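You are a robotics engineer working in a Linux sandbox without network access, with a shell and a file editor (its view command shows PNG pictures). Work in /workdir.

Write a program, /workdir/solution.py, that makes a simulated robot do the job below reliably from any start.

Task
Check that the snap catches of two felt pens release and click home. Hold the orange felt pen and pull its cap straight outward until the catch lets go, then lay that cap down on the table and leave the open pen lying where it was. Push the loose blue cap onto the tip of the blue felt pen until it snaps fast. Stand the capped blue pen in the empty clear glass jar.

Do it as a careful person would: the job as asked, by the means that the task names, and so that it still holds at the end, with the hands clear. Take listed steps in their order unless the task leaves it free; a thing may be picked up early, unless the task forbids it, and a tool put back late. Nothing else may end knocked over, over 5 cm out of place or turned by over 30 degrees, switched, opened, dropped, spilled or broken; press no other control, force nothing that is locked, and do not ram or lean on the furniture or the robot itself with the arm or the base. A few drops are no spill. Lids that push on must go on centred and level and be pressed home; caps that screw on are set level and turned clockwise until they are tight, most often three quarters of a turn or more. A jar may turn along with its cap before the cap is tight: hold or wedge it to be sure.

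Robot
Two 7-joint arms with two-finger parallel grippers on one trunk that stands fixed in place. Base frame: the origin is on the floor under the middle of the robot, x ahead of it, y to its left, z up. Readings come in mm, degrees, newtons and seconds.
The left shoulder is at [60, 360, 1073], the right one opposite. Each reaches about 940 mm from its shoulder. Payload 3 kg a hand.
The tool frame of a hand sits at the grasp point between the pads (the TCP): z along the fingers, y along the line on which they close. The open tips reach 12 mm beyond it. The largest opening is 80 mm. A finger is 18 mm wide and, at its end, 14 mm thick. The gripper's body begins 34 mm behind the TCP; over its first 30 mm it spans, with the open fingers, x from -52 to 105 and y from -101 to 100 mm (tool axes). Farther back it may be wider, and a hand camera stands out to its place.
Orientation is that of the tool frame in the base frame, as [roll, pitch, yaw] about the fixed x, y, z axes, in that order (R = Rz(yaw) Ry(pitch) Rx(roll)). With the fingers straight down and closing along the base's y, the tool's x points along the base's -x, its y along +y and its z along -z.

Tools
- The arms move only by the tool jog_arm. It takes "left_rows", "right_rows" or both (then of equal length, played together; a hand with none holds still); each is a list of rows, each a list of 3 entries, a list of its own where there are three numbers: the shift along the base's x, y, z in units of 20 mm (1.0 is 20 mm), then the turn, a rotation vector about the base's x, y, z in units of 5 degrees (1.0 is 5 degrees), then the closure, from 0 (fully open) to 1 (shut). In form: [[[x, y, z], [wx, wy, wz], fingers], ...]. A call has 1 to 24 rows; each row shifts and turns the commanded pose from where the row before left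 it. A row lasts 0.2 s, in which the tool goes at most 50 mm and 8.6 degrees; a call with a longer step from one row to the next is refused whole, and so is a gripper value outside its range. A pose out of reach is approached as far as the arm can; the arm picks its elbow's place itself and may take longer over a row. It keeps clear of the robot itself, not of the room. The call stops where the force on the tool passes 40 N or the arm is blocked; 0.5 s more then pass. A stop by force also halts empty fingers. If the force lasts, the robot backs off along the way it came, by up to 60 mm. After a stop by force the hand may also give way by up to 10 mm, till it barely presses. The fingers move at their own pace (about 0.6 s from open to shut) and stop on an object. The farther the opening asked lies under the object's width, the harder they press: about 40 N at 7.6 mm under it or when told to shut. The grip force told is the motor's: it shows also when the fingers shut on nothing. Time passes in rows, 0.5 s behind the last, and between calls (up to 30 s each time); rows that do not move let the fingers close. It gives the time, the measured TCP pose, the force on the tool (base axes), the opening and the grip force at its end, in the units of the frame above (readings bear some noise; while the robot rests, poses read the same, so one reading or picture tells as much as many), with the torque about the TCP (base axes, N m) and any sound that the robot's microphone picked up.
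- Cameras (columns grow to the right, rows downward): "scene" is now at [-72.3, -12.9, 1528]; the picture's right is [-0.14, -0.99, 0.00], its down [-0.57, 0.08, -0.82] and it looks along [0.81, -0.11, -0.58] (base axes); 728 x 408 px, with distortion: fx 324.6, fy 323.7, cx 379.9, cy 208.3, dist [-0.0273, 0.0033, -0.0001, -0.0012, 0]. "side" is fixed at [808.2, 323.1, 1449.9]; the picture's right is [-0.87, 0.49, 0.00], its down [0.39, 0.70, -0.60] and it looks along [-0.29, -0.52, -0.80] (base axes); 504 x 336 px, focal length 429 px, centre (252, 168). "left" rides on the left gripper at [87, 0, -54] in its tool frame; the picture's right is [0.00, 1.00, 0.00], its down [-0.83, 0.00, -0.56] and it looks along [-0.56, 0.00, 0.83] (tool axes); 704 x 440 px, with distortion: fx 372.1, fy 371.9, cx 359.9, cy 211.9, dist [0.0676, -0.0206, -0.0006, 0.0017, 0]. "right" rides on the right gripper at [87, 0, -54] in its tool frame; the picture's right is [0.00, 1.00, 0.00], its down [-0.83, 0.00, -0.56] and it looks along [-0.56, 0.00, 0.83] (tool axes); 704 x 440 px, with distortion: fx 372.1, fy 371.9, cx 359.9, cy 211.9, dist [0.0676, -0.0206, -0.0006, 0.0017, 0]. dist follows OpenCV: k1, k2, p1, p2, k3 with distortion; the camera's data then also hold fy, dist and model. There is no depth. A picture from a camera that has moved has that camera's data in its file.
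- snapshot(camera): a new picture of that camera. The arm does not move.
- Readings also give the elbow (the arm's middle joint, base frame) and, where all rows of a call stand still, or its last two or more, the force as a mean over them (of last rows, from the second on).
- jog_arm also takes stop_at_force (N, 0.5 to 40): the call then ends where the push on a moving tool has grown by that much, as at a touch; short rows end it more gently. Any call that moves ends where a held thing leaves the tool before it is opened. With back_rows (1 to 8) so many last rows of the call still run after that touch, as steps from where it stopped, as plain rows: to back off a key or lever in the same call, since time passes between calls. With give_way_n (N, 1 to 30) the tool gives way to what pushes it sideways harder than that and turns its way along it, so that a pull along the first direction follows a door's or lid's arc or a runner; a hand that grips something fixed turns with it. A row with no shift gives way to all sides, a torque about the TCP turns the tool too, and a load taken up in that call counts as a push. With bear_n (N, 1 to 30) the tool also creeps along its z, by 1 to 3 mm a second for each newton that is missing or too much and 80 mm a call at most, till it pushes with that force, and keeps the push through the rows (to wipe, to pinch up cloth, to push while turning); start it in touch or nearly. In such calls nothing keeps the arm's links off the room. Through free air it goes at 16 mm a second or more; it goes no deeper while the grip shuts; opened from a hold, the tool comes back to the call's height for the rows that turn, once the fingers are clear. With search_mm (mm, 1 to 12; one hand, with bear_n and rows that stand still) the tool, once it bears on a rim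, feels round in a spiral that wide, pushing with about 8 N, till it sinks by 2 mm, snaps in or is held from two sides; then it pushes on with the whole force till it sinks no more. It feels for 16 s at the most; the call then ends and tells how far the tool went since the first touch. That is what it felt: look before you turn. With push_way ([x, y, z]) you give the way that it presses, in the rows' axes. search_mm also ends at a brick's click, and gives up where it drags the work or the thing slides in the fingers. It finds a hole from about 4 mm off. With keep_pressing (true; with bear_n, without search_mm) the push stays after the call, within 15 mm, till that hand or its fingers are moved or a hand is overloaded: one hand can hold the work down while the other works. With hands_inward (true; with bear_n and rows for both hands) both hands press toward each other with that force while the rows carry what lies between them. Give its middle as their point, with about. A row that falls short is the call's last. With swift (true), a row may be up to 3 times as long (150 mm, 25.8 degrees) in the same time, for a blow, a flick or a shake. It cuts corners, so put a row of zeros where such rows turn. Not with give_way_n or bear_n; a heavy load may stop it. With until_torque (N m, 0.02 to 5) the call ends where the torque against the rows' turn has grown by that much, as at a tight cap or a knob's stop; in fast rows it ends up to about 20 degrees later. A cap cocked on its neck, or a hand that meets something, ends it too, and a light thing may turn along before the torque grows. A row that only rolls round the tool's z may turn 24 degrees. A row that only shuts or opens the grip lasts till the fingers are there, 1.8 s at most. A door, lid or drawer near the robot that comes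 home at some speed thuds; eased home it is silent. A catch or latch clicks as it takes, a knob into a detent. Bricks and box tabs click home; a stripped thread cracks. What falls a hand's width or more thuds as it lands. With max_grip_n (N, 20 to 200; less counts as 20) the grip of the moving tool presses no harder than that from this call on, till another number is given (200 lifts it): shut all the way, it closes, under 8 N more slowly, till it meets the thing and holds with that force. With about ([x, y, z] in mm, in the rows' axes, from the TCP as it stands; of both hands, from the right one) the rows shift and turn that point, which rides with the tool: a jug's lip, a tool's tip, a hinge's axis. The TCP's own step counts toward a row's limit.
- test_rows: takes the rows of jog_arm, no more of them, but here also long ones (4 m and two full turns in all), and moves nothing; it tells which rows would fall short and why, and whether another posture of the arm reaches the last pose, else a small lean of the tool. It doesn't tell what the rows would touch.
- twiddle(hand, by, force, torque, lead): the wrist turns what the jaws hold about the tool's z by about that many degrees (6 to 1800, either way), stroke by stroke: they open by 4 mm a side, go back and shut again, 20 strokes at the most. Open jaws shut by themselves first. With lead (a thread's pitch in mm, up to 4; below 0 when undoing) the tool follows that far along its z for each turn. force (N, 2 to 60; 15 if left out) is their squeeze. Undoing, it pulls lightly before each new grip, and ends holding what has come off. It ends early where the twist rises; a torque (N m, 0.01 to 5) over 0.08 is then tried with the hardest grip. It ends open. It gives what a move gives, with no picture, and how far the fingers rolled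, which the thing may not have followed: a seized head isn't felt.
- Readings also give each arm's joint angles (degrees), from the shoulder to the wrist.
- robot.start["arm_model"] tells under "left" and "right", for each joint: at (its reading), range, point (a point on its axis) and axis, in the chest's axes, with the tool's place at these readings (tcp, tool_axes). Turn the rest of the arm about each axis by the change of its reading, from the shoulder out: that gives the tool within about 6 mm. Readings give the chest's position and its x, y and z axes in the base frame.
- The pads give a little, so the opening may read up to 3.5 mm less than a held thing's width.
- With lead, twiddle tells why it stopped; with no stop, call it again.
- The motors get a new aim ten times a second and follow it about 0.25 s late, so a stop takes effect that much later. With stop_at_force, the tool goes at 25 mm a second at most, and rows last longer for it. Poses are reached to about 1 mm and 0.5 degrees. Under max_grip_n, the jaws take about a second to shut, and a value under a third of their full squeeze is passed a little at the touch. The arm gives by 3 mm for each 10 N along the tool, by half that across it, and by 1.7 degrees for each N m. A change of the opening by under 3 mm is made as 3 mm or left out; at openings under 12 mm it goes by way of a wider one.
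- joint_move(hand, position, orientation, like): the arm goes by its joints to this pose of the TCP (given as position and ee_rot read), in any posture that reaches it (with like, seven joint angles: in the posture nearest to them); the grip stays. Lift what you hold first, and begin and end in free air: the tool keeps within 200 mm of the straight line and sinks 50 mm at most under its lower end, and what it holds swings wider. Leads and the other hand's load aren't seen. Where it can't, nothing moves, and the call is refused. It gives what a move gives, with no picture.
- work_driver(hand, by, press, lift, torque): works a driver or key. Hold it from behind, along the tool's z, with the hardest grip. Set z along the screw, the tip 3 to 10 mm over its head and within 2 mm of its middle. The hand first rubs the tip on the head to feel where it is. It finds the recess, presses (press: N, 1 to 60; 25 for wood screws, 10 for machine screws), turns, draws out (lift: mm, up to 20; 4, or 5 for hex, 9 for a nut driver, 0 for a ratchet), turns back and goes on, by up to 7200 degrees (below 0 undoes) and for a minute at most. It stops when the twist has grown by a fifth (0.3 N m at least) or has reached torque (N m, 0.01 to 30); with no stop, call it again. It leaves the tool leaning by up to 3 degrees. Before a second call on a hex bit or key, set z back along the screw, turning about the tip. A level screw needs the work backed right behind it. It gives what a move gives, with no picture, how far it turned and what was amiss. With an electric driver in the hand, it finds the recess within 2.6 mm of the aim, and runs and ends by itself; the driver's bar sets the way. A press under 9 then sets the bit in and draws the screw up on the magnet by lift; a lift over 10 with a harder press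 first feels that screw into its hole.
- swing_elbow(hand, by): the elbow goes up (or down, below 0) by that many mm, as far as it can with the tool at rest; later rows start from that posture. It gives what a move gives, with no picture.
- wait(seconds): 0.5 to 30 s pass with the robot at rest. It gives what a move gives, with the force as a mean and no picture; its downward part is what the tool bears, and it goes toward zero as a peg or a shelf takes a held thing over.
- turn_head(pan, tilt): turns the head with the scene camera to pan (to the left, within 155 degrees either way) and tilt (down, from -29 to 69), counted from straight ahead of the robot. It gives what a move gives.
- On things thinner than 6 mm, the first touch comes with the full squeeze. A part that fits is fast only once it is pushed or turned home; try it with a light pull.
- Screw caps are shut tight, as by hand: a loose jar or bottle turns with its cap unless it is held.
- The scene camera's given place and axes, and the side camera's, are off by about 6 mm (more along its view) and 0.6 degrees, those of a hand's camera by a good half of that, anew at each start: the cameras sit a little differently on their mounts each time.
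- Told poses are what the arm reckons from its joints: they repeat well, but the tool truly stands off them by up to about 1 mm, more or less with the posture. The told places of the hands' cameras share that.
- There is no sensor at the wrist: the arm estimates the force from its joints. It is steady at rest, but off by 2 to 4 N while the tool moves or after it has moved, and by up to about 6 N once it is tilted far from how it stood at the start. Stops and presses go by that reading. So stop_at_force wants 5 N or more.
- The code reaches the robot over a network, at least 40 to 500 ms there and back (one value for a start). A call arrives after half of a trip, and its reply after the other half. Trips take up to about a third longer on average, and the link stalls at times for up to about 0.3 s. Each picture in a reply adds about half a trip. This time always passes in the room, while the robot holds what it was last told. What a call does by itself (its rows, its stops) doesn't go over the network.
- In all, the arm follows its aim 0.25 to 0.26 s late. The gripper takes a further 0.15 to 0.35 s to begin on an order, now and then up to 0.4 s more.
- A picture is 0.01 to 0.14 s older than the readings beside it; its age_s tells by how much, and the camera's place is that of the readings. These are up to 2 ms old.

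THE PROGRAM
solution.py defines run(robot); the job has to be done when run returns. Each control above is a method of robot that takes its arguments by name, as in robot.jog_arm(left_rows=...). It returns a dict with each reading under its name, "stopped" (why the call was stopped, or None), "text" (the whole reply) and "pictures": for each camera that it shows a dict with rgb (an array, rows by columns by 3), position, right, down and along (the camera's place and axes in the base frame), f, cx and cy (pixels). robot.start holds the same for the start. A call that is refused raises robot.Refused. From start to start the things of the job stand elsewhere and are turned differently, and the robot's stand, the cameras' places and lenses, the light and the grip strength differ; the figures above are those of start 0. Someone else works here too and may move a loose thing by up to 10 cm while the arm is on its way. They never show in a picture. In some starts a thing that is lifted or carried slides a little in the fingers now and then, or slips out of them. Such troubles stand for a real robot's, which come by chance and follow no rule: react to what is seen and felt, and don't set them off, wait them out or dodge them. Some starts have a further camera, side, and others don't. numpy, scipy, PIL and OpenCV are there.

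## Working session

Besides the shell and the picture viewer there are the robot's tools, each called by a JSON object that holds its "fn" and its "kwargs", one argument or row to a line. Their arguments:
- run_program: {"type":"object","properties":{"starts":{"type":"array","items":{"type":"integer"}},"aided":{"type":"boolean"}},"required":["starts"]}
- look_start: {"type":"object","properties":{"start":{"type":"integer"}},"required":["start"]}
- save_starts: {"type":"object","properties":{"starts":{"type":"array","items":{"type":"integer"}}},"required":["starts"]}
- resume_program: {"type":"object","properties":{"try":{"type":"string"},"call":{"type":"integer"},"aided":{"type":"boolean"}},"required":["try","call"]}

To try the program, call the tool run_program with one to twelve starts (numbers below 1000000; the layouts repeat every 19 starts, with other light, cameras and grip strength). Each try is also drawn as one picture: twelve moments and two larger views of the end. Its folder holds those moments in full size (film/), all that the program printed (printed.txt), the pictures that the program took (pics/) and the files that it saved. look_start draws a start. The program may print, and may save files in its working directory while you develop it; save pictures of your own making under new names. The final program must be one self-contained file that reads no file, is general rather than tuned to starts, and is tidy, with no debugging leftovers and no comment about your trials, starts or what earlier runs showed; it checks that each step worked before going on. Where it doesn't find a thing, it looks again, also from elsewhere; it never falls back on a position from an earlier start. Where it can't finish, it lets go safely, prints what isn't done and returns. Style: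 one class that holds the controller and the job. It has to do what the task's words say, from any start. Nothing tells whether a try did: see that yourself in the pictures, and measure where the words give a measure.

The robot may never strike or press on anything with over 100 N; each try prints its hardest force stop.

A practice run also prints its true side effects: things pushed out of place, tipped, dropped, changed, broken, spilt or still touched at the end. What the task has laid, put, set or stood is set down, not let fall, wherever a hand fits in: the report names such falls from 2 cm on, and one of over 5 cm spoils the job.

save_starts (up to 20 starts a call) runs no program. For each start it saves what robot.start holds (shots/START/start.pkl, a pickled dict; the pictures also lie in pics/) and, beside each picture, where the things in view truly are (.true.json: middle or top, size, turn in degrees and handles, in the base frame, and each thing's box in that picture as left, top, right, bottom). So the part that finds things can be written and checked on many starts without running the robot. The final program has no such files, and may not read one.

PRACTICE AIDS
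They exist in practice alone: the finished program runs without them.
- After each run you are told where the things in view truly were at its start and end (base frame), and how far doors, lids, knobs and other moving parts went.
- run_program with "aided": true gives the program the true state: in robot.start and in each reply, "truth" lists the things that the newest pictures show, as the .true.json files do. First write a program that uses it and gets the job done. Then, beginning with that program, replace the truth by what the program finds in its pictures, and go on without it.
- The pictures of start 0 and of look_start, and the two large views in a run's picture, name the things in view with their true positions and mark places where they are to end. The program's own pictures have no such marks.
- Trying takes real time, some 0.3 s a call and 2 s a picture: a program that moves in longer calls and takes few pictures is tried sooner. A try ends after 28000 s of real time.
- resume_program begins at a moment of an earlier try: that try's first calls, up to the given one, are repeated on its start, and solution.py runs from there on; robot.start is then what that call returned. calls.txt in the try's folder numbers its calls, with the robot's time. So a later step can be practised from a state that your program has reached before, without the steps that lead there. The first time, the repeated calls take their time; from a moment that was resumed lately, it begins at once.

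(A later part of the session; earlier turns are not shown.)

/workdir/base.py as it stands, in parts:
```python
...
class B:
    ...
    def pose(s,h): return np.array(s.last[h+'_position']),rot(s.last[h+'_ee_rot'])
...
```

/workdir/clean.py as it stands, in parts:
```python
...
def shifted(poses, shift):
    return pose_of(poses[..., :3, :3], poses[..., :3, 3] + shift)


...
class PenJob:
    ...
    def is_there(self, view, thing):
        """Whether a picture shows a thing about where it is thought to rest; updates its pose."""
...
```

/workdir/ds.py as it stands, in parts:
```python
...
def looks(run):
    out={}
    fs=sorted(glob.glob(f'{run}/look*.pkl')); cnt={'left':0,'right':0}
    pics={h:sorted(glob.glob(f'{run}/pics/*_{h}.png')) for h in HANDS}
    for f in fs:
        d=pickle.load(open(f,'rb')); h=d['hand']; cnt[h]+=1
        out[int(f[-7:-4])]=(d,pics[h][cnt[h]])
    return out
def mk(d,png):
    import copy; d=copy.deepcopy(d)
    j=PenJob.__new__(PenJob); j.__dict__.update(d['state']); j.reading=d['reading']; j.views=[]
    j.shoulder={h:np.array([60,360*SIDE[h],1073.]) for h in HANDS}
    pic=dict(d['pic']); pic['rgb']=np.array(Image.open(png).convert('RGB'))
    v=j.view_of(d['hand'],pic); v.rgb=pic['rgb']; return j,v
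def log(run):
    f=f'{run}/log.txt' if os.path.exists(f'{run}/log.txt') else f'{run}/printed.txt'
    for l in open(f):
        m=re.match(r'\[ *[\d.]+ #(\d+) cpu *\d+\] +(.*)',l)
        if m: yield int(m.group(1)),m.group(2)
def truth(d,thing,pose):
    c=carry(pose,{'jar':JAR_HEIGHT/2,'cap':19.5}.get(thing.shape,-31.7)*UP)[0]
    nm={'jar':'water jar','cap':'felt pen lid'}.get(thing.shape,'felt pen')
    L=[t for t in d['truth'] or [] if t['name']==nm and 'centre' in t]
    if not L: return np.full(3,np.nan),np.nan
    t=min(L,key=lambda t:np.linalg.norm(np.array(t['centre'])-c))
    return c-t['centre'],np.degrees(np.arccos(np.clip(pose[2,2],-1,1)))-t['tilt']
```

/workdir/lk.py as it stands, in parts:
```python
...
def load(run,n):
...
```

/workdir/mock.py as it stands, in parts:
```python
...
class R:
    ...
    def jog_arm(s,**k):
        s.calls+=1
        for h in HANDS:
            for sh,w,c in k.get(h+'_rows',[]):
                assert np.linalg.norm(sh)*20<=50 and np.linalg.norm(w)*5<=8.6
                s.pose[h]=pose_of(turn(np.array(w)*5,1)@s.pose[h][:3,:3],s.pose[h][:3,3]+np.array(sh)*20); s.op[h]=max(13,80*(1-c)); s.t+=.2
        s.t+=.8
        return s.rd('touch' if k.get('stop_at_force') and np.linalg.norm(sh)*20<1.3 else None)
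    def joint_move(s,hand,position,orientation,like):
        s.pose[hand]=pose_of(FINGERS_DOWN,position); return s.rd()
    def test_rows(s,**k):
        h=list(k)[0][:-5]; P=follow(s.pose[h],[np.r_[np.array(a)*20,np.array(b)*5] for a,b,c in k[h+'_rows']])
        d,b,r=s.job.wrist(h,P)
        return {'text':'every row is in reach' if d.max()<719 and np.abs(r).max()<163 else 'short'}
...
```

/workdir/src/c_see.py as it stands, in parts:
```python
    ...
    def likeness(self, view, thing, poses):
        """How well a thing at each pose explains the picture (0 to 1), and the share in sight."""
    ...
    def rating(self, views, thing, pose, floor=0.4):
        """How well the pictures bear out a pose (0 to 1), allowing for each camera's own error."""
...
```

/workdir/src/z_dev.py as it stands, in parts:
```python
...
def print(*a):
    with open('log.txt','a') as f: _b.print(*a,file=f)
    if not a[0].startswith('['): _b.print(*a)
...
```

```bash
cd /workdir; cat > solution.py <<'E'
import numpy as np
def run(robot):
    like=[6,-7,4,141,1,46,9]
    def jm():
        try:
            r=robot.joint_move(hand='left',position=[520,280,1000],orientation=[180,0,180],like=like)
            print('OK',r['stopped'],r['left_position'],r['left_joint angles']); return True
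        except robot.Refused as e:
            print('refused',e)
    def jog(h,d):
        rows=[[[x/20/10 for x in d],[0,0,0],1.0]]*10
        print(robot.test_rows(**{h+'_rows':rows})['text'][:200])
        r=robot.jog_arm(**{h+'_rows':rows}); print(h,r['stopped'],r[h+'_position'],r[h+'_joint angles'])
    jog('right',[100,-330,100])
    if jm(): return
    jog('left',[150,0,0])
    if jm(): return
    jog('left',[100,200,0])
    if jm(): return
E
```

```text
(no output)
```

{"fn": "resume_program", "kwargs": {
  "try": "011_start21",
  "call": 134
}}

```text
start 21: the program ran to its end; ended at 116 s after 9 calls; force stops 0; side effects: felt pen was pushed out of place; felt pen is still touched; felt pen/cap is still touched; picture: runs/013_start21/film.png
truly, at the start (base frame, mm): felt pen middle [316.0, 146.0, 727.0], turned -90.0 degrees; felt pen middle [316.0, -150.0, 727.0], turned -90.0 degrees; water jar top [468.0, 64.0, 724.0], turned -171.0 degrees; rechargeable cell middle [635.0, -239.0, 768.0], turned -90.0 degrees; scratch art board middle [542.0, 340.0, 721.0], turned -90.0 degrees; glue gun trigger middle [675.0, -26.0, 812.0], slid to -0.0 (shut 0.0, open 8.0); wooden stylus middle [602.0, 340.0, 724.0], turned -90.0 degrees; blank plywood gift tag middle [530.0, 168.0, 721.0], turned -90.0 degrees; clay slug middle [670.0, 300.0, 735.0], turned -90.0 degrees; glue stick lid middle [742.0, 324.0, 796.0], turned -147.0 degrees; clay slug middle [670.0, 248.0, 735.0], turned -90.0 degrees; ink pad middle [622.0, 168.0, 726.0], turned -90.0 degrees; glue gun middle [675.0, -7.0, 796.0], turned -90.0 degrees; wooden disc middle [646.0, -152.0, 722.0], turned -90.0 degrees; spin art machine turntable middle [635.0, -365.0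, 758.0], turned to 0.0 degrees (shut 0.0, open 360.0); rubber stamp middle [690.0, 196.0, 752.0], turned -90.0 degrees
truly, at the end (base frame, mm): felt pen middle [504.0, 280.0, 989.0], turned -54.0 degrees; felt pen middle [316.0, -150.0, 727.0], turned -90.0 degrees; water jar top [468.0, 64.0, 724.0], turned -171.0 degrees; felt pen lid middle [453.0, -313.0, 971.0], turned -37.0 degrees; spin art machine on-off key middle [513.0, -371.0, 755.0], slid to -0.0 (shut 0.0, open 4.0); rechargeable cell middle [635.0, -239.0, 768.0], turned -90.0 degrees; spin art machine turntable middle [635.0, -365.0, 758.0], turned to 0.0 degrees (shut 0.0, open 360.0); scratch art board middle [542.0, 340.0, 721.0], turned -90.0 degrees; spin art machine middle [617.0, -356.0, 769.0], turned -90.0 degrees; wooden stylus middle [602.0, 340.0, 724.0], turned -90.0 degrees; blank plywood gift tag middle [530.0, 168.0, 721.0], turned -90.0 degrees; glue stick lid middle [742.0, 324.0, 796.0], turned -147.0 degrees; clay slug middle [670.0, 300.0, 735.0], turned -90.0 degrees; clay slug middle [670.0, 248.0, 735.0], turned -90.0 degrees; ink pad middle [622.0, 168.0, 726.0], turned -90.0 degrees; wooden disc middle [546.0, -152.0, 722.0], turned -90.0 degrees
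truly, parts that move: glue gun trigger slides from 0 (shut) to 8 (open) mm: -0 at the start, -0 to -0 on the way, -0 at the end; spin art machine turntable turns from 0 (shut) to 360 (open) degrees: 0 at the start, 0 to 0 on the way, 0 at the end; glue gun on-off key slides from 0 (shut) to 4 (open) mm: -0 at the start, -0 to -0 on the way, -0 at the end; spin art machine on-off key slides from 0 (shut) to 4 (open) mm: -0 at the start, -0 to -0 on the way, -0 at the end; spin art machine paint arm turns from 0 (shut) to 90 (open) degrees: 0 at the start, 0 to 0 on the way, 0 at the end; spin art machine red paint pump slides from 0 (shut) to 4 (open) mm: -0 at the start, -0 to -0 on the way, -0 at the end; spin art machine blue paint pump slides from 0 (shut) to 4 (open) mm: -0 at the start, -0 to -0 on the way, -0 at the end
every row is in reach
right None [460.7, -313.4, 977.0] [3.3, 7.9, -6.7, 124.0, 20.1, 91.2, -65.0]
refused it found no way there; nothing moved
every row is in reach
left None [408.0, -77.4, 998.9] [111.4, 18.8, -44.8, 124.9, 113.4, -19.7, -177.0]
refused it found no way there; nothing moved
every row is in reach
left None [508.3, 123.5, 999.6] [134.1, 32.0, -96.9, 144.7, 113.8, 16.6, -188.1]
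OK None [520.0, 280.3, 999.8] [8.4, -8.3, 1.5, 139.5, 0.2, 49.0, 9.7]
```

```bash
cd /workdir; grep -v "   test" runs/011_start35/log.txt | sed -n '38,75p' | cut -c1-260; ls runs/011_start35 runs/011_start35/film | head -70 | tr '\n' ' '
```

```text
[  68.5 #53 cpu    8]    travel left to set the orange pen down cost 1.3 (min 1.3) [734. 148. 777.] z [ 0.02  0.   -1.  ] x [-1.   -0.06 -0.02] d 621 bend 67 q7 21 q [14 50  4 88 -5 41 24]
[  68.5 #54 cpu    9]    inspect left orange pen sup 0.80 change [-1.3 -0.3  1.7 -0.  -0.8 -0.1] at [718.5 146.  770.1] ax [-1.   -0.06 -0.01] err [ 1.5 -1.   0.1] (felt pen tilt 91 own 90.8)
[  70.0 #55 cpu    9] >> lower left
[  72.0 #57 cpu    9]    stopped stopped in row 10 (left hand): the force on the tool changed by as much as was asked; the commanded pose now lies on the row's line, as far along as the tool got heard None
[  74.7 #57 cpu    9]    let go left [732.7 146.4 733.5] [0.4, -0.4, 0.4] [685.9 143.2 726.2]
[  77.8 #60 cpu    9]    there True orange pen at [717.6 144.9 726.4] ax [-1.   -0.06  0.  ] err [ 1.6 -1.1 -0.6] (felt pen tilt 90 own 90.0) table 719.4
[  77.8 #60 cpu    9] >> push_cap_on
[  77.8 #60 cpu    9] >> pick right blue pen
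[  80.1 #62 cpu    9]    travel right to the blue pen cost 1.8 (min 1.8) [ 739. -150.  834.] z [ 0.  0. -1.] x [-1. -0. -0.] d 623 bend 73 q7 17 q [17 45  0 87  0 48 17]
[  80.1 #63 cpu    9]    there True blue pen at [ 717.2 -150.9  726.4] ax [-1.   -0.01 -0.  ] err [ 1.2 -0.9 -0.6] (felt pen tilt 90 own 90.0) table 719.4
[  82.0 #65 cpu    9]    travel right to the blue pen cost 1.8 (min 1.8) [ 740. -150.  778.] z [-0.01 -0.   -1.  ] x [-1.   -0.01  0.01] d 631 bend 69 q7 16 q [17 52  1 85 -1 44 17]
[  82.0 #66 cpu   10]    there True blue pen at [ 717.4 -150.6  726.9] ax [-1.   -0.01 -0.  ] err [ 1.4 -0.6 -0.1] (felt pen tilt 90 own 90.0) table 719.4
[  87.3 #69 cpu   10]    seized right 12.5 28.6 off [ 0.   0.7 -0.3 -0.   0.2  0.3]
[  88.8 #71 cpu   10]    inspect right blue pen sup 0.80 change [-0.5 -0.4  1.4  0.  -1.3 -0.2] at [ 718.3 -151.   771.8] ax [-1.   -0.02 -0.02] err [ 2.3 -1.  -0.2] (felt pen tilt 90 own 91.2)
[  88.8 #71 cpu   10] >> pick left blue cap
[  92.1 #73 cpu   10]    travel right to a free place cost 0.0 (min 0.0) [ 704. -399.  809.] z [-0. -0. -1.] x [-1. -0.  0.] d 560 bend 71 q7 -3 q [ -2  38  -1 105   1  37  -4]
[  95.2 #75 cpu   10]    travel left to the blue cap cost 11.2 (min 11.2) [ 675. -105.  844.] z [ 0.24  0.24 -0.94] x [-0.66 -0.66 -0.34] d 678 bend 73 q7 93 q [ 49  57 -12  66 -11  57  93]
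[  95.2 #76 cpu   10]    there True blue cap at [700.3 -80.4 739.2] ax [-0.  0.  1.] err [ 0.3 -0.4  0.2] (felt pen lid tilt 0 own 0.0) table 719.9
[  97.2 #78 cpu   10]    travel left to the blue cap cost 10.8 (min 10.8) [690. -91. 792.] z [ 0.24  0.24 -0.94] x [-0.67 -0.66 -0.34] d 683 bend 69 q7 93 q [ 47  63 -12  63 -11  53  93]
[  97.2 #79 cpu   10]    there True blue cap at [700.6 -80.2 739.4] ax [-0.  0.  1.] err [ 0.6 -0.2  0.4] (felt pen lid tilt 0 own 0.0) table 719.9
[ 101.1 #82 cpu   10]    stopped stopped in row 1 (left hand): the force on the tool passed its limit at 40 N (the readings are from after the stop); the commanded pose is now the measured one heard None
Setback: the left arm stopped: stopped in row 1 (left hand): the force on the tool passed its limit at 40 N (the readings are from after the stop); the commanded pose is now the measured one.
[ 102.4 #82 cpu   10] >> recover
[ 102.4 #82 cpu   10]    let go left [699.7 -80.8 750.4] [-0.6, -0.9, 0.1] 
[ 104.6 #84 cpu   11] >> survey
[ 108.4 #86 cpu   11]    travel left to a free place cost 0.0 (min 0.0) [625. 139. 972.] z [ 0.01 -0.01 -1.  ] x [-1.    0.01 -0.01] d 528 bend 87 q7 21 q [ 25  16  -4 113   2  51  20]
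[ 108.4 #87 cpu   11]    detect jar 1.0 at [686.2  -2.4 767. ] ax [-0.  0.  1.] err [-2.8  2.6  4.5]
[ 108.4 #87 cpu   11]    detect blue cap 0.35 at [1160.   184.8  730.2] ax [-0.98  0.2   0.  ] err [444.   38.8   3.2] (felt pen tilt 90 own 90.0)
[ 111.5 #89 cpu   11]    travel left to a free place cost 1.4 (min 1.4) [649. -72. 995.] z [-0.01  0.01 -1.  ] x [-1.   -0.    0.01] d 657 bend 87 q7 37 q [36 38  1 75 -1 68 37]
[ 111.5 #90 cpu   11]    detect blue cap 0.5 at [700.7 -80.2 739.7] ax [0. 0. 1.] err [-0.3 -0.2  0.7] (felt pen lid tilt 0 own 0.0)
[ 114.7 #92 cpu   12]    travel left to a free place cost 0.0 (min 0.0) [ 736.  214. 1006.] z [-0.01 -0.01 -1.  ] x [-1.    0.    0.01] d 620 bend 89 q7 12 q [15 29 -4 88  2 64 11]
[ 114.7 #93 cpu   12]    detect blue cap 0.5 at [700.7 -80.2 739.7] ax [0. 0. 1.] err [-0.3 -0.2  0.7] (felt pen lid tilt 0 own 0.0)
[ 117.5 #95 cpu   12]    travel left to a free place cost 0.2 (min 0.2) [ 578.  290. 1028.] z [-0.34  0.   -0.94] x [-0.94 -0.    0.34] d 539 bend 115 q7 7 q [ 12  10  -5 110   3  80   6]
[ 117.5 #96 cpu   12]    detect blue cap 0.47 at [700.7 -80.2 739.7] ax [0. 0. 1.] err [-0.3 -0.2  0.7] (felt pen lid tilt 0 own 0.0)
[ 121.5 #98 cpu   12]    travel left to a free place cost 6.7 (min 6.7) [ 612. -112. 1019.] z [-0.22 -0.13 -0.97] x [-0.84 -0.48  0.26] d 675 bend 95 q7 67 q [35 40  3 67 12 79 64]
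[ 121.5 #99 cpu   13]    detect blue cap 0.91 at [699.9 -80.3 739.4] ax [-0. -0.  1.] err [-1.1 -0.3  0.4] (felt pen lid tilt 0 own 0.0)
[ 121.5 #99 cpu   13] >> push_cap_on
[ 121.5 #99 cpu   13] >> pick left blue cap
runs/011_start35: calls.txt film film.png log.txt look001.pkl look002.pkl look003.pkl look004.pkl look007.pkl look010.pkl look014.pkl look017.pkl look022.pkl look030.pkl look031.pkl look033.pkl look043.pkl look049.pkl look054.pkl look060.pkl look063.pkl look066.pkl look071.pkl look076.pkl look079.pkl look087.pkl look090.pkl look093.pkl look096.pkl look099.pkl look102.pkl look105.pkl look110.pkl look117.pkl look118.pkl look120.pkl look131.pkl look136.pkl look138.pkl look140.pkl look142.pkl look150.pkl look153.pkl pics printed.txt solution.py  runs/011_start35/film: 00_0s.png 01_18s.png 02_30s.png 03_46s.png 04_66s.png 05_78s.png 06_95s.png 07_108s.png 08_130s.png 09_153s.png 10_171s.png 11_198s.png 
```

```bash
cd /workdir; grep -v "   test" runs/011_start35/log.txt | sed -n '75,90p' | cut -c1-260; sed -n '78,85p' runs/011_start35/calls.txt; ls runs/011_start35/pics | tr '\n' ' '
```

```text
[ 121.5 #99 cpu   13] >> pick left blue cap
[ 125.6 #101 cpu   13]    travel left to the blue cap cost 13.2 (min 13.2) [ 665. -115.  836.] z [ 0.35  0.36 -0.87] x [-0.61 -0.61 -0.5 ] d 679 bend 75 q7 100 q [ 55  60 -18  65 -17  58 100]
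[ 125.6 #102 cpu   13]    there True blue cap at [701.3 -80.2 739. ] ax [-0.  0.  1.] err [ 0.3 -0.2  0. ] (felt pen lid tilt 0 own 0.0) table 719.9
[ 127.5 #104 cpu   14]    travel left to the blue cap cost 12.9 (min 12.9) [684. -97. 788.] z [ 0.35  0.35 -0.87] x [-0.61 -0.61 -0.5 ] d 684 bend 70 q7 100 q [ 53  66 -18  62 -17  54 100]
[ 127.5 #105 cpu   14]    there True blue cap at [702.1 -79.3 738.5] ax [-0.  0.  1.] err [ 1.1  0.7 -0.5] (felt pen lid tilt 0 own 0.0) table 719.9
[ 133.9 #108 cpu   14]    seized left 16.0 28.8 off [ 1.1  1.2  0.1  0.  -0.1  0.3]
[ 135.4 #110 cpu   14]    inspect left blue cap sup 0.89 change [ 1.1 -0.2 -1.9  0.1  0.2 -0. ] at [701.4 -80.1 785. ] ax [-0.  0.  1.] err [1.4 0.9 0. ] (felt pen lid tilt 0 own 0.5)
[ 135.4 #110 cpu   14] >> meet right
[ 140.0 #112 cpu   14]    travel left to a free place cost 0.0 (min 0.0) [704. 208. 810.] z [ 0.01 -0.   -1.  ] x [-1.    0.01 -0.01] d 575 bend 70 q7 13 q [ 11  40   2 101  -2  39  14]
[ 143.6 #114 cpu   14]    travel right to meet the other cost 3.4 (min 3.4) [715. -81. 822.] z [-0.24  0.8  -0.55] x [-0.4   0.44  0.8 ] d 640 bend 83 q7 51 q [-3 57 20 79 45 64 40]
[ 148.5 #116 cpu   14]    travel left to the blue pen cost 1.3 (min 1.3) [653. -12. 933.] z [ 0.04 -0.77 -0.63] x [ 0.76  0.43 -0.48] d 540 bend 61 q7 -139 q [ -32   60   66  110   -9   21 -121]
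[ 148.5 #117 cpu   14]    inspect right blue pen sup 0.83 change [-0.8  0.1  3.  -0.  -1.  -0.1] at [704.3 -65.5 833.3] ax [-0.42  0.47  0.78] err [ 1.3 -0.5 -1.7] (felt pen tilt 38 own 38.9)
[ 148.5 #118 cpu   15]    inspect left blue cap sup 0.94 change [ 0.1  0.  -0.3  0.  -0.2 -0. ] at [658.1 -14.2 925.1] ax [-0.41  0.45  0.79] err [-0.9 -1.2  1.1] (felt pen lid tilt 38 own 37.7)
[ 148.5 #118 cpu   15]    sight left [-0.6 -2.2  0.4  0.6  0.8 -0.1] at [703.3 -67.4 833.4] ax [-0.41  0.46  0.79] err [ 0.3 -2.4 -1.6] (felt pen tilt 38 own 37.9)
[ 151.1 #120 cpu   15]    inspect left blue cap sup 0.94 change [-0.   0.   0.   0.  -0.2 -0. ] at [665.7 -25.4 906.2] ax [-0.41  0.45  0.79] err [-1.3 -0.4  0.2] (felt pen lid tilt 38 own 37.7)
[ 151.1 #120 cpu   15]    sight left [-0.3 -2.5  1.5  0.7  0.8 -0.1] at [703.  -67.1 834. ] ax [-0.41  0.46  0.79] err [ 0.  -2.1 -1. ] (felt pen tilt 38 own 37.8)
78 97.2 s jog_arm
79 97.4 s snapshot
80 98.5 s jog_arm
81 101.1 s jog_arm
82 102.4 s jog_arm
83 103.3 s jog_arm
84 104.6 s jog_arm
85 104.9 s test_rows
000_left.json 000_left.png 000_right.json 000_right.png 000_scene.json 000_scene.png 000_side.json 000_side.png 001_left.json 001_left.png 002_left.json 002_left.png 003_right.json 003_right.png 004_right.json 004_right.png 008_left.json 008_left.png 011_right.json 011_right.png 016_left.json 016_left.png 019_left.json 019_left.png 026_left.json 026_left.png 035_left.json 035_left.png 036_right.json 036_right.png 039_right.json 039_right.png 052_right.json 052_right.png 059_right.json 059_right.png 065_left.json 065_left.png 073_left.json 073_left.png 076_right.json 076_right.png 079_right.json 079_right.png 086_right.json 086_right.png 092_left.json 092_left.png 095_left.json 095_left.png 105_left.json 105_left.png 108_left.json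 108_left.png 112_left.json 112_left.png 115_left.json 115_left.png 119_left.json 119_left.png 122_left.json 122_left.png 125_left.json 125_left.png 131_left.json 131_left.png 140_right.json 140_right.png 141_left.json 141_left.png 143_left.json 143_left.png 156_left.json 156_left.png 162_left.json 162_left.png 164_left.json 164_left.png 166_left.json 166_left.png 169_left.json 169_left.png 178_left.json 178_left.png 181_right.json 181_right.png 
```

```bash
cd /workdir; cat > solution.py <<'E'
import numpy as np
from PIL import Image
def run(robot):
    def p(r): print(r['stopped'],r['left_position'],r['left_ee_rot'],r['left_contact_force'],r['left_ft_torque'],r['left_opening'],r['left_gripper_force'],r.get('heard'))
    p(robot.start)
    for c in ('left','scene','side'):
        try: Image.fromarray(robot.snapshot(camera=c)['pictures'][c]['rgb']).save(f'a_{c}.png')
        except Exception as e: print(e)
    for o in (32,26,22,18,14,0):
        r=robot.jog_arm(left_rows=[[[0,0,0],[0,0,0],1-o/80]]); p(r)
E
```

```text
(no output)
```

{"fn": "resume_program", "kwargs": {
  "try": "011_start35",
  "call": 81
}}

```text
start 35: the program ran to its end; ended at 111 s after 9 calls; force stops 0; side effects: felt pen is still touched; felt pen/cap is still touched; picture: runs/014_start35/film.png
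truly, at the start (base frame, mm): felt pen middle [716.0, 146.0, 727.0], turned -90.0 degrees; felt pen middle [716.0, -150.0, 727.0], turned -90.0 degrees; water jar top [689.0, -5.0, 724.0], turned 16.0 degrees; felt pen lid middle [665.0, 144.0, 728.0], turned -90.0 degrees; water jar middle [689.0, -5.0, 762.0], turned 16.0 degrees; felt pen lid middle [700.0, -80.0, 739.0], turned -90.0 degrees; spin art machine on-off key middle [913.0, -371.0, 755.0], slid to -0.0 (shut 0.0, open 4.0)
truly, at the end (base frame, mm): felt pen middle [716.0, 146.0, 727.0], turned -87.0 degrees; felt pen middle [680.0, -400.0, 802.0], turned -90.0 degrees; water jar top [689.0, -5.0, 724.0], turned 16.0 degrees; felt pen lid middle [700.0, -81.0, 740.0], turned -90.0 degrees; water jar middle [689.0, -5.0, 762.0], turned 16.0 degrees; felt pen lid middle [655.0, 84.0, 728.0], turned -121.0 degrees; spin art machine on-off key middle [913.0, -371.0, 755.0], slid to -0.0 (shut 0.0, open 4.0); wooden disc middle [946.0, -152.0, 722.0], turned -90.0 degrees; craft stick frame middle [970.0, 0.0, 722.0], turned -90.0 degrees; spin art machine middle [1017.0, -356.0, 769.0], turned -90.0 degrees; spin art machine turntable middle [1035.0, -365.0, 758.0], turned to 0.0 degrees (shut 0.0, open 360.0); blank plywood gift tag middle [930.0, 168.0, 721.0], turned -90.0 degrees; wooden disc middle [1046.0, -152.0, 722.0], turned -90.0 degrees; rechargeable cell middle [1035.0, -239.0, 768.0], turned -90.0 degrees; glue gun middle [1075.0, -7.0, 796.0], turned -90.0 degrees; ink pad middle [1022.0, 168.0, 726.0], turned -90.0 degrees
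truly, parts that move: spin art machine on-off key slides from 0 (shut) to 4 (open) mm: -0 at the start, -0 to -0 on the way, -0 at the end; glue gun on-off key slides from 0 (shut) to 4 (open) mm: -0 at the start, -0 to -0 on the way, -0 at the end; spin art machine turntable turns from 0 (shut) to 360 (open) degrees: 0 at the start, 0 to 0 on the way, 0 at the end
None [699.5, -81.0, 749.7] [-179.8, 20.3, -134.6] [1.0, -1.9, 0.2] [0.09, -0.02, 0.05] 37.4 0.0 None
None [699.7, -81.1, 750.2] [-180.0, 20.4, -134.7] [-0.2, -1.9, -0.4] [0.11, -0.02, -0.11] 31.6 0.0 None
None [699.7, -81.2, 750.2] [-180.0, 20.4, -134.7] [-0.1, -1.8, -0.3] [0.1, -0.02, -0.1] 25.7 0.1 None
None [699.7, -81.2, 750.2] [-180.0, 20.4, -134.7] [-0.5, -1.8, -0.3] [0.1, -0.06, -0.12] 21.4 0.0 None
None [699.8, -81.2, 750.2] [-180.0, 20.4, -134.7] [-0.3, -1.7, -0.5] [0.1, -0.05, -0.12] 17.6 0.0 None
None [699.8, -81.3, 750.2] [-180.0, 20.5, -134.7] [0.0, -1.7, 0.0] [0.05, -0.07, -0.09] 16.0 18.1 None
None [699.8, -81.3, 750.2] [180.0, 20.4, -134.7] [0.0, -1.9, -0.1] [0.06, -0.05, -0.08] 16.0 18.2 None
```

```bash
cd /workdir; cat > solution.py <<'E'
import numpy as np
def run(robot):
    def p(r): print(r['stopped'],r['left_position'],r['left_ee_rot'],r['left_contact_force'],r['left_ft_torque'],r['left_opening'],r['left_gripper_force'],r.get('heard'))
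    p(robot.start)
    for o in (0,38,0,38,24,0,38,0):
        r=robot.jog_arm(left_rows=[[[0,0,0],[0,0,0],1-o/80]]); p(r)
E
```

```text
(no output)
```

{"fn": "resume_program", "kwargs": {
  "try": "011_start35",
  "call": 81
}}

```text
start 35: the program ran to its end; ended at 112 s after 8 calls; force stops 1, the hardest at 40 N; side effects: felt pen is still touched; felt pen/cap is still touched; picture: runs/015_start35/film.png
truly, at the start (base frame, mm): felt pen middle [716.0, 146.0, 727.0], turned -90.0 degrees; felt pen middle [716.0, -150.0, 727.0], turned -90.0 degrees; water jar top [689.0, -5.0, 724.0], turned 16.0 degrees; felt pen lid middle [665.0, 144.0, 728.0], turned -90.0 degrees; water jar middle [689.0, -5.0, 762.0], turned 16.0 degrees; felt pen lid middle [700.0, -80.0, 739.0], turned -90.0 degrees; spin art machine on-off key middle [913.0, -371.0, 755.0], slid to -0.0 (shut 0.0, open 4.0)
truly, at the end (base frame, mm): felt pen middle [716.0, 146.0, 727.0], turned -87.0 degrees; felt pen middle [680.0, -400.0, 802.0], turned -90.0 degrees; water jar top [689.0, -5.0, 724.0], turned 16.0 degrees; felt pen lid middle [700.0, -80.0, 740.0], turned -85.0 degrees; water jar middle [689.0, -5.0, 762.0], turned 16.0 degrees; felt pen lid middle [655.0, 84.0, 728.0], turned -121.0 degrees; spin art machine on-off key middle [913.0, -371.0, 755.0], slid to -0.0 (shut 0.0, open 4.0); wooden disc middle [946.0, -152.0, 722.0], turned -90.0 degrees; craft stick frame middle [970.0, 0.0, 722.0], turned -90.0 degrees; spin art machine middle [1017.0, -356.0, 769.0], turned -90.0 degrees; spin art machine turntable middle [1035.0, -365.0, 758.0], turned to 0.0 degrees (shut 0.0, open 360.0); blank plywood gift tag middle [930.0, 168.0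, 721.0], turned -90.0 degrees; wooden disc middle [1046.0, -152.0, 722.0], turned -90.0 degrees; rechargeable cell middle [1035.0, -239.0, 768.0], turned -90.0 degrees; glue gun on-off key middle [1075.0, -29.0, 753.0], slid to -0.0 (shut 0.0, open 4.0); glue gun middle [1075.0, -7.0, 796.0], turned -90.0 degrees
truly, parts that move: spin art machine on-off key slides from 0 (shut) to 4 (open) mm: -0 at the start, -0 to -0 on the way, -0 at the end; spin art machine turntable turns from 0 (shut) to 360 (open) degrees: 0 at the start, 0 to 0 on the way, 0 at the end; glue gun on-off key slides from 0 (shut) to 4 (open) mm: -0 at the start, -0 to -0 on the way, -0 at the end
None [699.5, -81.0, 749.7] [-179.8, 20.3, -134.6] [1.0, -1.9, 0.2] [0.09, -0.02, 0.05] 37.4 0.0 None
stopped in row 1 (left hand): the force on the tool passed its limit at 40 N (the readings are from after the stop); the commanded pose is now the measured one [699.7, -81.1, 750.5] [179.9, 20.5, -134.7] [-0.6, -0.9, 0.1] [0.03, -0.19, -0.18] 15.6 29.1 None
None [699.6, -81.0, 750.5] [179.9, 20.5, -134.7] [-0.6, -0.9, -0.6] [0.02, -0.18, -0.17] 37.8 0.1 None
None [699.6, -81.1, 750.6] [179.9, 20.5, -134.7] [-0.7, -0.2, -0.3] [-0.07, -0.06, -0.06] 15.6 29.0 None
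None [699.6, -81.1, 750.6] [179.9, 20.5, -134.7] [-0.7, -0.3, -0.4] [-0.08, -0.07, -0.07] 37.4 0.1 None
None [699.6, -81.1, 750.6] [179.9, 20.5, -134.7] [-0.3, -0.6, -0.5] [-0.03, -0.03, -0.05] 23.8 0.0 None
None [699.6, -81.1, 750.6] [179.9, 20.5, -134.7] [-0.5, -0.5, -0.6] [-0.05, -0.06, -0.06] 15.6 29.2 None
None [699.6, -81.2, 750.6] [179.9, 20.5, -134.7] [-0.4, -0.3, -0.5] [-0.07, -0.05, -0.07] 37.4 0.3 None
None [699.6, -81.2, 750.6] [179.9, 20.5, -134.7] [-0.7, -0.6, 0.0] [-0.02, -0.09, -0.01] 15.6 28.8 None
```

```bash
cd /workdir; cat > solution.py <<'E'
import numpy as np
def run(robot):
    def p(r): print(r['clock'],r['stopped'],r['left_position'],r['left_ee_rot'],r['left_contact_force'],r['left_ft_torque'],r['left_opening'],r['left_gripper_force'],r.get('heard'))
    p(robot.start)
    for o in (0,38):
        r=robot.jog_arm(left_rows=[[[0,0,0],[0,0,0],1-o/80]],max_grip_n=60); p(r)
E
```

```text
(no output)
```

{"fn": "resume_program", "kwargs": {
  "try": "011_start35",
  "call": 81
}}

```text
start 35: the program ran to its end; ended at 103 s after 2 calls; force stops 1, the hardest at 40 N; side effects: felt pen is still touched; picture: runs/016_start35/film.png
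truly, at the start (base frame, mm): felt pen middle [716.0, 146.0, 727.0], turned -90.0 degrees; felt pen middle [716.0, -150.0, 727.0], turned -90.0 degrees; water jar top [689.0, -5.0, 724.0], turned 16.0 degrees; felt pen lid middle [665.0, 144.0, 728.0], turned -90.0 degrees; water jar middle [689.0, -5.0, 762.0], turned 16.0 degrees; felt pen lid middle [700.0, -80.0, 739.0], turned -90.0 degrees; spin art machine on-off key middle [913.0, -371.0, 755.0], slid to -0.0 (shut 0.0, open 4.0)
truly, at the end (base frame, mm): felt pen middle [716.0, 146.0, 727.0], turned -87.0 degrees; felt pen middle [680.0, -400.0, 802.0], turned -90.0 degrees; water jar top [689.0, -5.0, 724.0], turned 16.0 degrees; felt pen lid middle [701.0, -80.0, 739.0], turned -85.0 degrees; water jar middle [689.0, -5.0, 762.0], turned 16.0 degrees; felt pen lid middle [655.0, 84.0, 728.0], turned -121.0 degrees; spin art machine on-off key middle [913.0, -371.0, 755.0], slid to -0.0 (shut 0.0, open 4.0); wooden disc middle [946.0, -152.0, 722.0], turned -90.0 degrees; craft stick frame middle [970.0, 0.0, 722.0], turned -90.0 degrees; spin art machine middle [1017.0, -356.0, 769.0], turned -90.0 degrees; spin art machine turntable middle [1035.0, -365.0, 758.0], turned to 0.0 degrees (shut 0.0, open 360.0); blank plywood gift tag middle [930.0, 168.0, 721.0], turned -90.0 degrees; wooden disc middle [1046.0, -152.0, 722.0], turned -90.0 degrees; rechargeable cell middle [1035.0, -239.0, 768.0], turned -90.0 degrees; glue gun on-off key middle [1075.0, -29.0, 753.0], slid to -0.0 (shut 0.0, open 4.0); glue gun middle [1075.0, -7.0, 796.0], turned -90.0 degrees
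truly, parts that move: spin art machine on-off key slides from 0 (shut) to 4 (open) mm: -0 at the start, -0 to -0 on the way, -0 at the end; spin art machine turntable turns from 0 (shut) to 360 (open) degrees: 0 at the start, 0 to 0 on the way, 0 at the end; glue gun on-off key slides from 0 (shut) to 4 (open) mm: -0 at the start, -0 to -0 on the way, -0 at the end
101.1 None [699.5, -81.0, 749.7] [-179.8, 20.3, -134.6] [1.0, -1.9, 0.2] [0.09, -0.02, 0.05] 37.4 0.0 None
102.4 stopped in row 1 (left hand): the force on the tool passed its limit at 40 N (the readings are from after the stop); the commanded pose is now the measured one [699.7, -81.1, 750.5] [179.9, 20.5, -134.7] [-0.6, -0.9, 0.1] [0.03, -0.19, -0.18] 15.6 29.1 None
103.3 None [699.6, -81.0, 750.5] [179.9, 20.5, -134.7] [-0.6, -0.9, -0.6] [0.02, -0.18, -0.17] 37.8 0.1 None
```

```bash
cd /workdir; cat > solution.py <<'E'
import numpy as np
def run(robot):
    def p(r): print(r['clock'],r['stopped'],r['left_position'],r['left_ee_rot'],r['left_contact_force'],r['left_ft_torque'],r['left_opening'],r['left_gripper_force'],r.get('heard'))
    p(robot.start)
    for o in (22,0,38):
        r=robot.jog_arm(left_rows=[[[0,0,0],[0,0,0],1-o/80]]); p(r)
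E
```

```text
(no output)
```

{"fn": "resume_program", "kwargs": {
  "try": "011_start35",
  "call": 81
}}

```text
start 35: the program ran to its end; ended at 105 s after 3 calls; force stops 0; side effects: felt pen is still touched; picture: runs/017_start35/film.png
truly, at the start (base frame, mm): felt pen middle [716.0, 146.0, 727.0], turned -90.0 degrees; felt pen middle [716.0, -150.0, 727.0], turned -90.0 degrees; water jar top [689.0, -5.0, 724.0], turned 16.0 degrees; felt pen lid middle [665.0, 144.0, 728.0], turned -90.0 degrees; water jar middle [689.0, -5.0, 762.0], turned 16.0 degrees; felt pen lid middle [700.0, -80.0, 739.0], turned -90.0 degrees; spin art machine on-off key middle [913.0, -371.0, 755.0], slid to -0.0 (shut 0.0, open 4.0)
truly, at the end (base frame, mm): felt pen middle [716.0, 146.0, 727.0], turned -87.0 degrees; felt pen middle [680.0, -400.0, 802.0], turned -90.0 degrees; water jar top [689.0, -5.0, 724.0], turned 16.0 degrees; felt pen lid middle [700.0, -80.0, 739.0], turned -90.0 degrees; water jar middle [689.0, -5.0, 762.0], turned 16.0 degrees; felt pen lid middle [655.0, 84.0, 728.0], turned -121.0 degrees; spin art machine on-off key middle [913.0, -371.0, 755.0], slid to -0.0 (shut 0.0, open 4.0); wooden disc middle [946.0, -152.0, 722.0], turned -90.0 degrees; craft stick frame middle [970.0, 0.0, 722.0], turned -90.0 degrees; spin art machine middle [1017.0, -356.0, 769.0], turned -90.0 degrees; spin art machine turntable middle [1035.0, -365.0, 758.0], turned to 0.0 degrees (shut 0.0, open 360.0); blank plywood gift tag middle [930.0, 168.0, 721.0], turned -90.0 degrees; wooden disc middle [1046.0, -152.0, 722.0], turned -90.0 degrees; rechargeable cell middle [1035.0, -239.0, 768.0], turned -90.0 degrees; glue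 gun on-off key middle [1075.0, -29.0, 753.0], slid to -0.0 (shut 0.0, open 4.0); glue gun middle [1075.0, -7.0, 796.0], turned -90.0 degrees
truly, parts that move: spin art machine on-off key slides from 0 (shut) to 4 (open) mm: -0 at the start, -0 to -0 on the way, -0 at the end; spin art machine turntable turns from 0 (shut) to 360 (open) degrees: 0 at the start, 0 to 0 on the way, 0 at the end; glue gun on-off key slides from 0 (shut) to 4 (open) mm: -0 at the start, -0 to -0 on the way, -0 at the end
101.1 None [699.5, -81.0, 749.7] [-179.8, 20.3, -134.6] [1.0, -1.9, 0.2] [0.09, -0.02, 0.05] 37.4 0.0 None
102.4 None [699.7, -81.1, 750.2] [-180.0, 20.4, -134.7] [-0.4, -1.5, -0.6] [0.06, -0.14, -0.11] 21.4 0.0 None
103.7 None [699.7, -81.2, 750.2] [-180.0, 20.4, -134.7] [-0.6, -1.2, -0.6] [0.01, -0.15, -0.19] 16.0 29.4 None
105.1 None [699.7, -81.2, 750.2] [-180.0, 20.4, -134.7] [-0.5, -1.0, -0.7] [-0.02, -0.15, -0.19] 37.8 0.0 None
```

```bash
cd /workdir; cat e_there.py; cat ds.py | head -50; cat > moved.py <<'E'
import glob,pickle,sys,numpy as np
exec(open('clean.py').read())
for run in sorted(glob.glob('runs/0*_start*')):
    L=sorted(glob.glob(run+'/look*.pkl'))
    if len(L)<10: continue
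    jar=[];cap=[];blue=[]
    for f in L:
        try: d=pickle.load(open(f,'rb'))
        except Exception as e: break
        for t in d.get('truth') or []:
            if 'jar' in t['name'] and 'top' in t: jar.append(tuple(np.round(t['top'][:2])))
            if t['name']=='felt pen lid' and t['centre'][1]<-20 and abs(t['centre'][2]-739)<2: cap.append(tuple(np.round(t['centre'][:2])))
            if t['name']=='felt pen' and t['centre'][1]<-20 and t['centre'][2]<729: blue.append(tuple(np.round(t['centre'][:2])))
    sp=lambda a: np.ptp(np.array(a),axis=0).max() if a else -1
    if max(sp(jar),sp(cap),sp(blue))>4: print(run,sp(jar),sp(cap),sp(blue))
E
python3 moved.py
```

```text
from ds import *
R={}
for run in sorted(sum((glob.glob(f'runs/{a}') for a in sys.argv[1:] if a!='v'),[])):
    L=looks(run)
    for n,s in log(run):
        m=re.match(r'there (\w+) (orange pen|blue pen|orange cap|blue cap|jar)',s)
        if not m: continue
        j,v=mk(*L[n]); t=j.things[m.group(2)]; e0,_=truth(L[n][0],t,t.pose); ok=j.is_there(v,t); e,a=truth(L[n][0],t,t.pose)
        r=j.rating([v],t,t.pose,.16)
        R.setdefault(t.shape+('U' if t.pose[2,2]>.5 else ''),[]).append([ok,r,*e])
        if not ok or r<.65 or np.linalg.norm(e)>6.5: print(run,n,t.name,ok,round(r,2),'before',e0.round(1),'after',e.round(1),round(a))
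for k,x in R.items():
    x=np.array(x); g=x[x[:,0]>0]; print(k,len(x),'ok',len(g),'rating',np.percentile(g[:,1],[5,50]).round(2),'mean',np.nanmean(g[:,2:],0).round(1),'sd',np.nanstd(g[:,2:],0).round(1))
"""offline evaluation on stored looks"""
from lk import *
import re,time
def looks(run):
    out={}
    fs=sorted(glob.glob(f'{run}/look*.pkl')); cnt={'left':0,'right':0}
    pics={h:sorted(glob.glob(f'{run}/pics/*_{h}.png')) for h in HANDS}
    for f in fs:
        d=pickle.load(open(f,'rb')); h=d['hand']; cnt[h]+=1
        out[int(f[-7:-4])]=(d,pics[h][cnt[h]])
    return out
def mk(d,png):
    import copy; d=copy.deepcopy(d)
    j=PenJob.__new__(PenJob); j.__dict__.update(d['state']); j.reading=d['reading']; j.views=[]
    j.shoulder={h:np.array([60,360*SIDE[h],1073.]) for h in HANDS}
    pic=dict(d['pic']); pic['rgb']=np.array(Image.open(png).convert('RGB'))
    v=j.view_of(d['hand'],pic); v.rgb=pic['rgb']; return j,v
def log(run):
    f=f'{run}/log.txt' if os.path.exists(f'{run}/log.txt') else f'{run}/printed.txt'
    for l in open(f):
        m=re.match(r'\[ *[\d.]+ #(\d+) cpu *\d+\] +(.*)',l)
        if m: yield int(m.group(1)),m.group(2)
def truth(d,thing,pose):
    c=carry(pose,{'jar':JAR_HEIGHT/2,'cap':19.5}.get(thing.shape,-31.7)*UP)[0]
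    nm={'jar':'water jar','cap':'felt pen lid'}.get(thing.shape,'felt pen')
    L=[t for t in d['truth'] or [] if t['name']==nm and 'centre' in t]
    if not L: return np.full(3,np.nan),np.nan
    t=min(L,key=lambda t:np.linalg.norm(np.array(t['centre'])-c))
    return c-t['centre'],np.degrees(np.arccos(np.clip(pose[2,2],-1,1)))-t['tilt']
runs/009_start3 0.0 0.0 119.0
runs/011_start22 0.0 0.0 125.0
```

```bash
cd /workdir; cat > e_jar.py <<'E'
from ds import *
R=[]
for run in sorted(sum((glob.glob(f'runs/{a}') for a in sys.argv[1:]),[])):
    L=looks(run)
    for n,s in log(run):
        m=re.match(r'there (\w+) (orange pen|blue pen|orange cap|blue cap)',s)
        if not m: continue
        j,v=mk(*L[n]); t=j.things['jar']
        if not t.found: continue
        share=j.likeness(v,t,t.pose)[1]
        if share<.3: R.append((share,-1,0,0)); continue
        p0=t.pose.copy(); ok=j.is_there(v,t); r=j.rating([v],t,t.pose,.16); e,_=truth(L[n][0],t,t.pose)
        t.pose=shifted(p0,(60,-50,0)); 
        fake=j.is_there(v,t) if j.likeness(v,t,t.pose)[1]>.6 else -1
        R.append((share,ok,r,fake))
        if not ok or r<.6: print(run,n,m.group(2),round(share,2),ok,round(r,2),e.round(1))
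R=np.array(R,float); print(len(R))
for lo in (.3,.45,.6,.8): 
    g=R[R[:,0]>lo]; print(lo,len(g),g[:,1].mean().round(3))
print('fake',(R[:,3]==1).sum(),((R[:,3]==0)&(R[:,1]>=0)).sum())
E
time python3 e_jar.py '010*' '011*'
```

```text
runs/010_start10 98 blue cap 0.43 True 0.59 [-0.1  1.   0.5]
229
0.3 3 1.0
0.45 0 nan
0.6 0 nan
0.8 0 nan
fake 0 0/workdir/e_jar.py:19: RuntimeWarning: Mean of empty slice.
  g=R[R[:,0]>lo]; print(lo,len(g),g[:,1].mean().round(3))
numpy/_core/_methods.py:144: RuntimeWarning: invalid value encountered in scalar divide
  ret = ret.dtype.type(ret / rcount)

real	0m17.787s
user	0m16.990s
sys	0m0.440s
```

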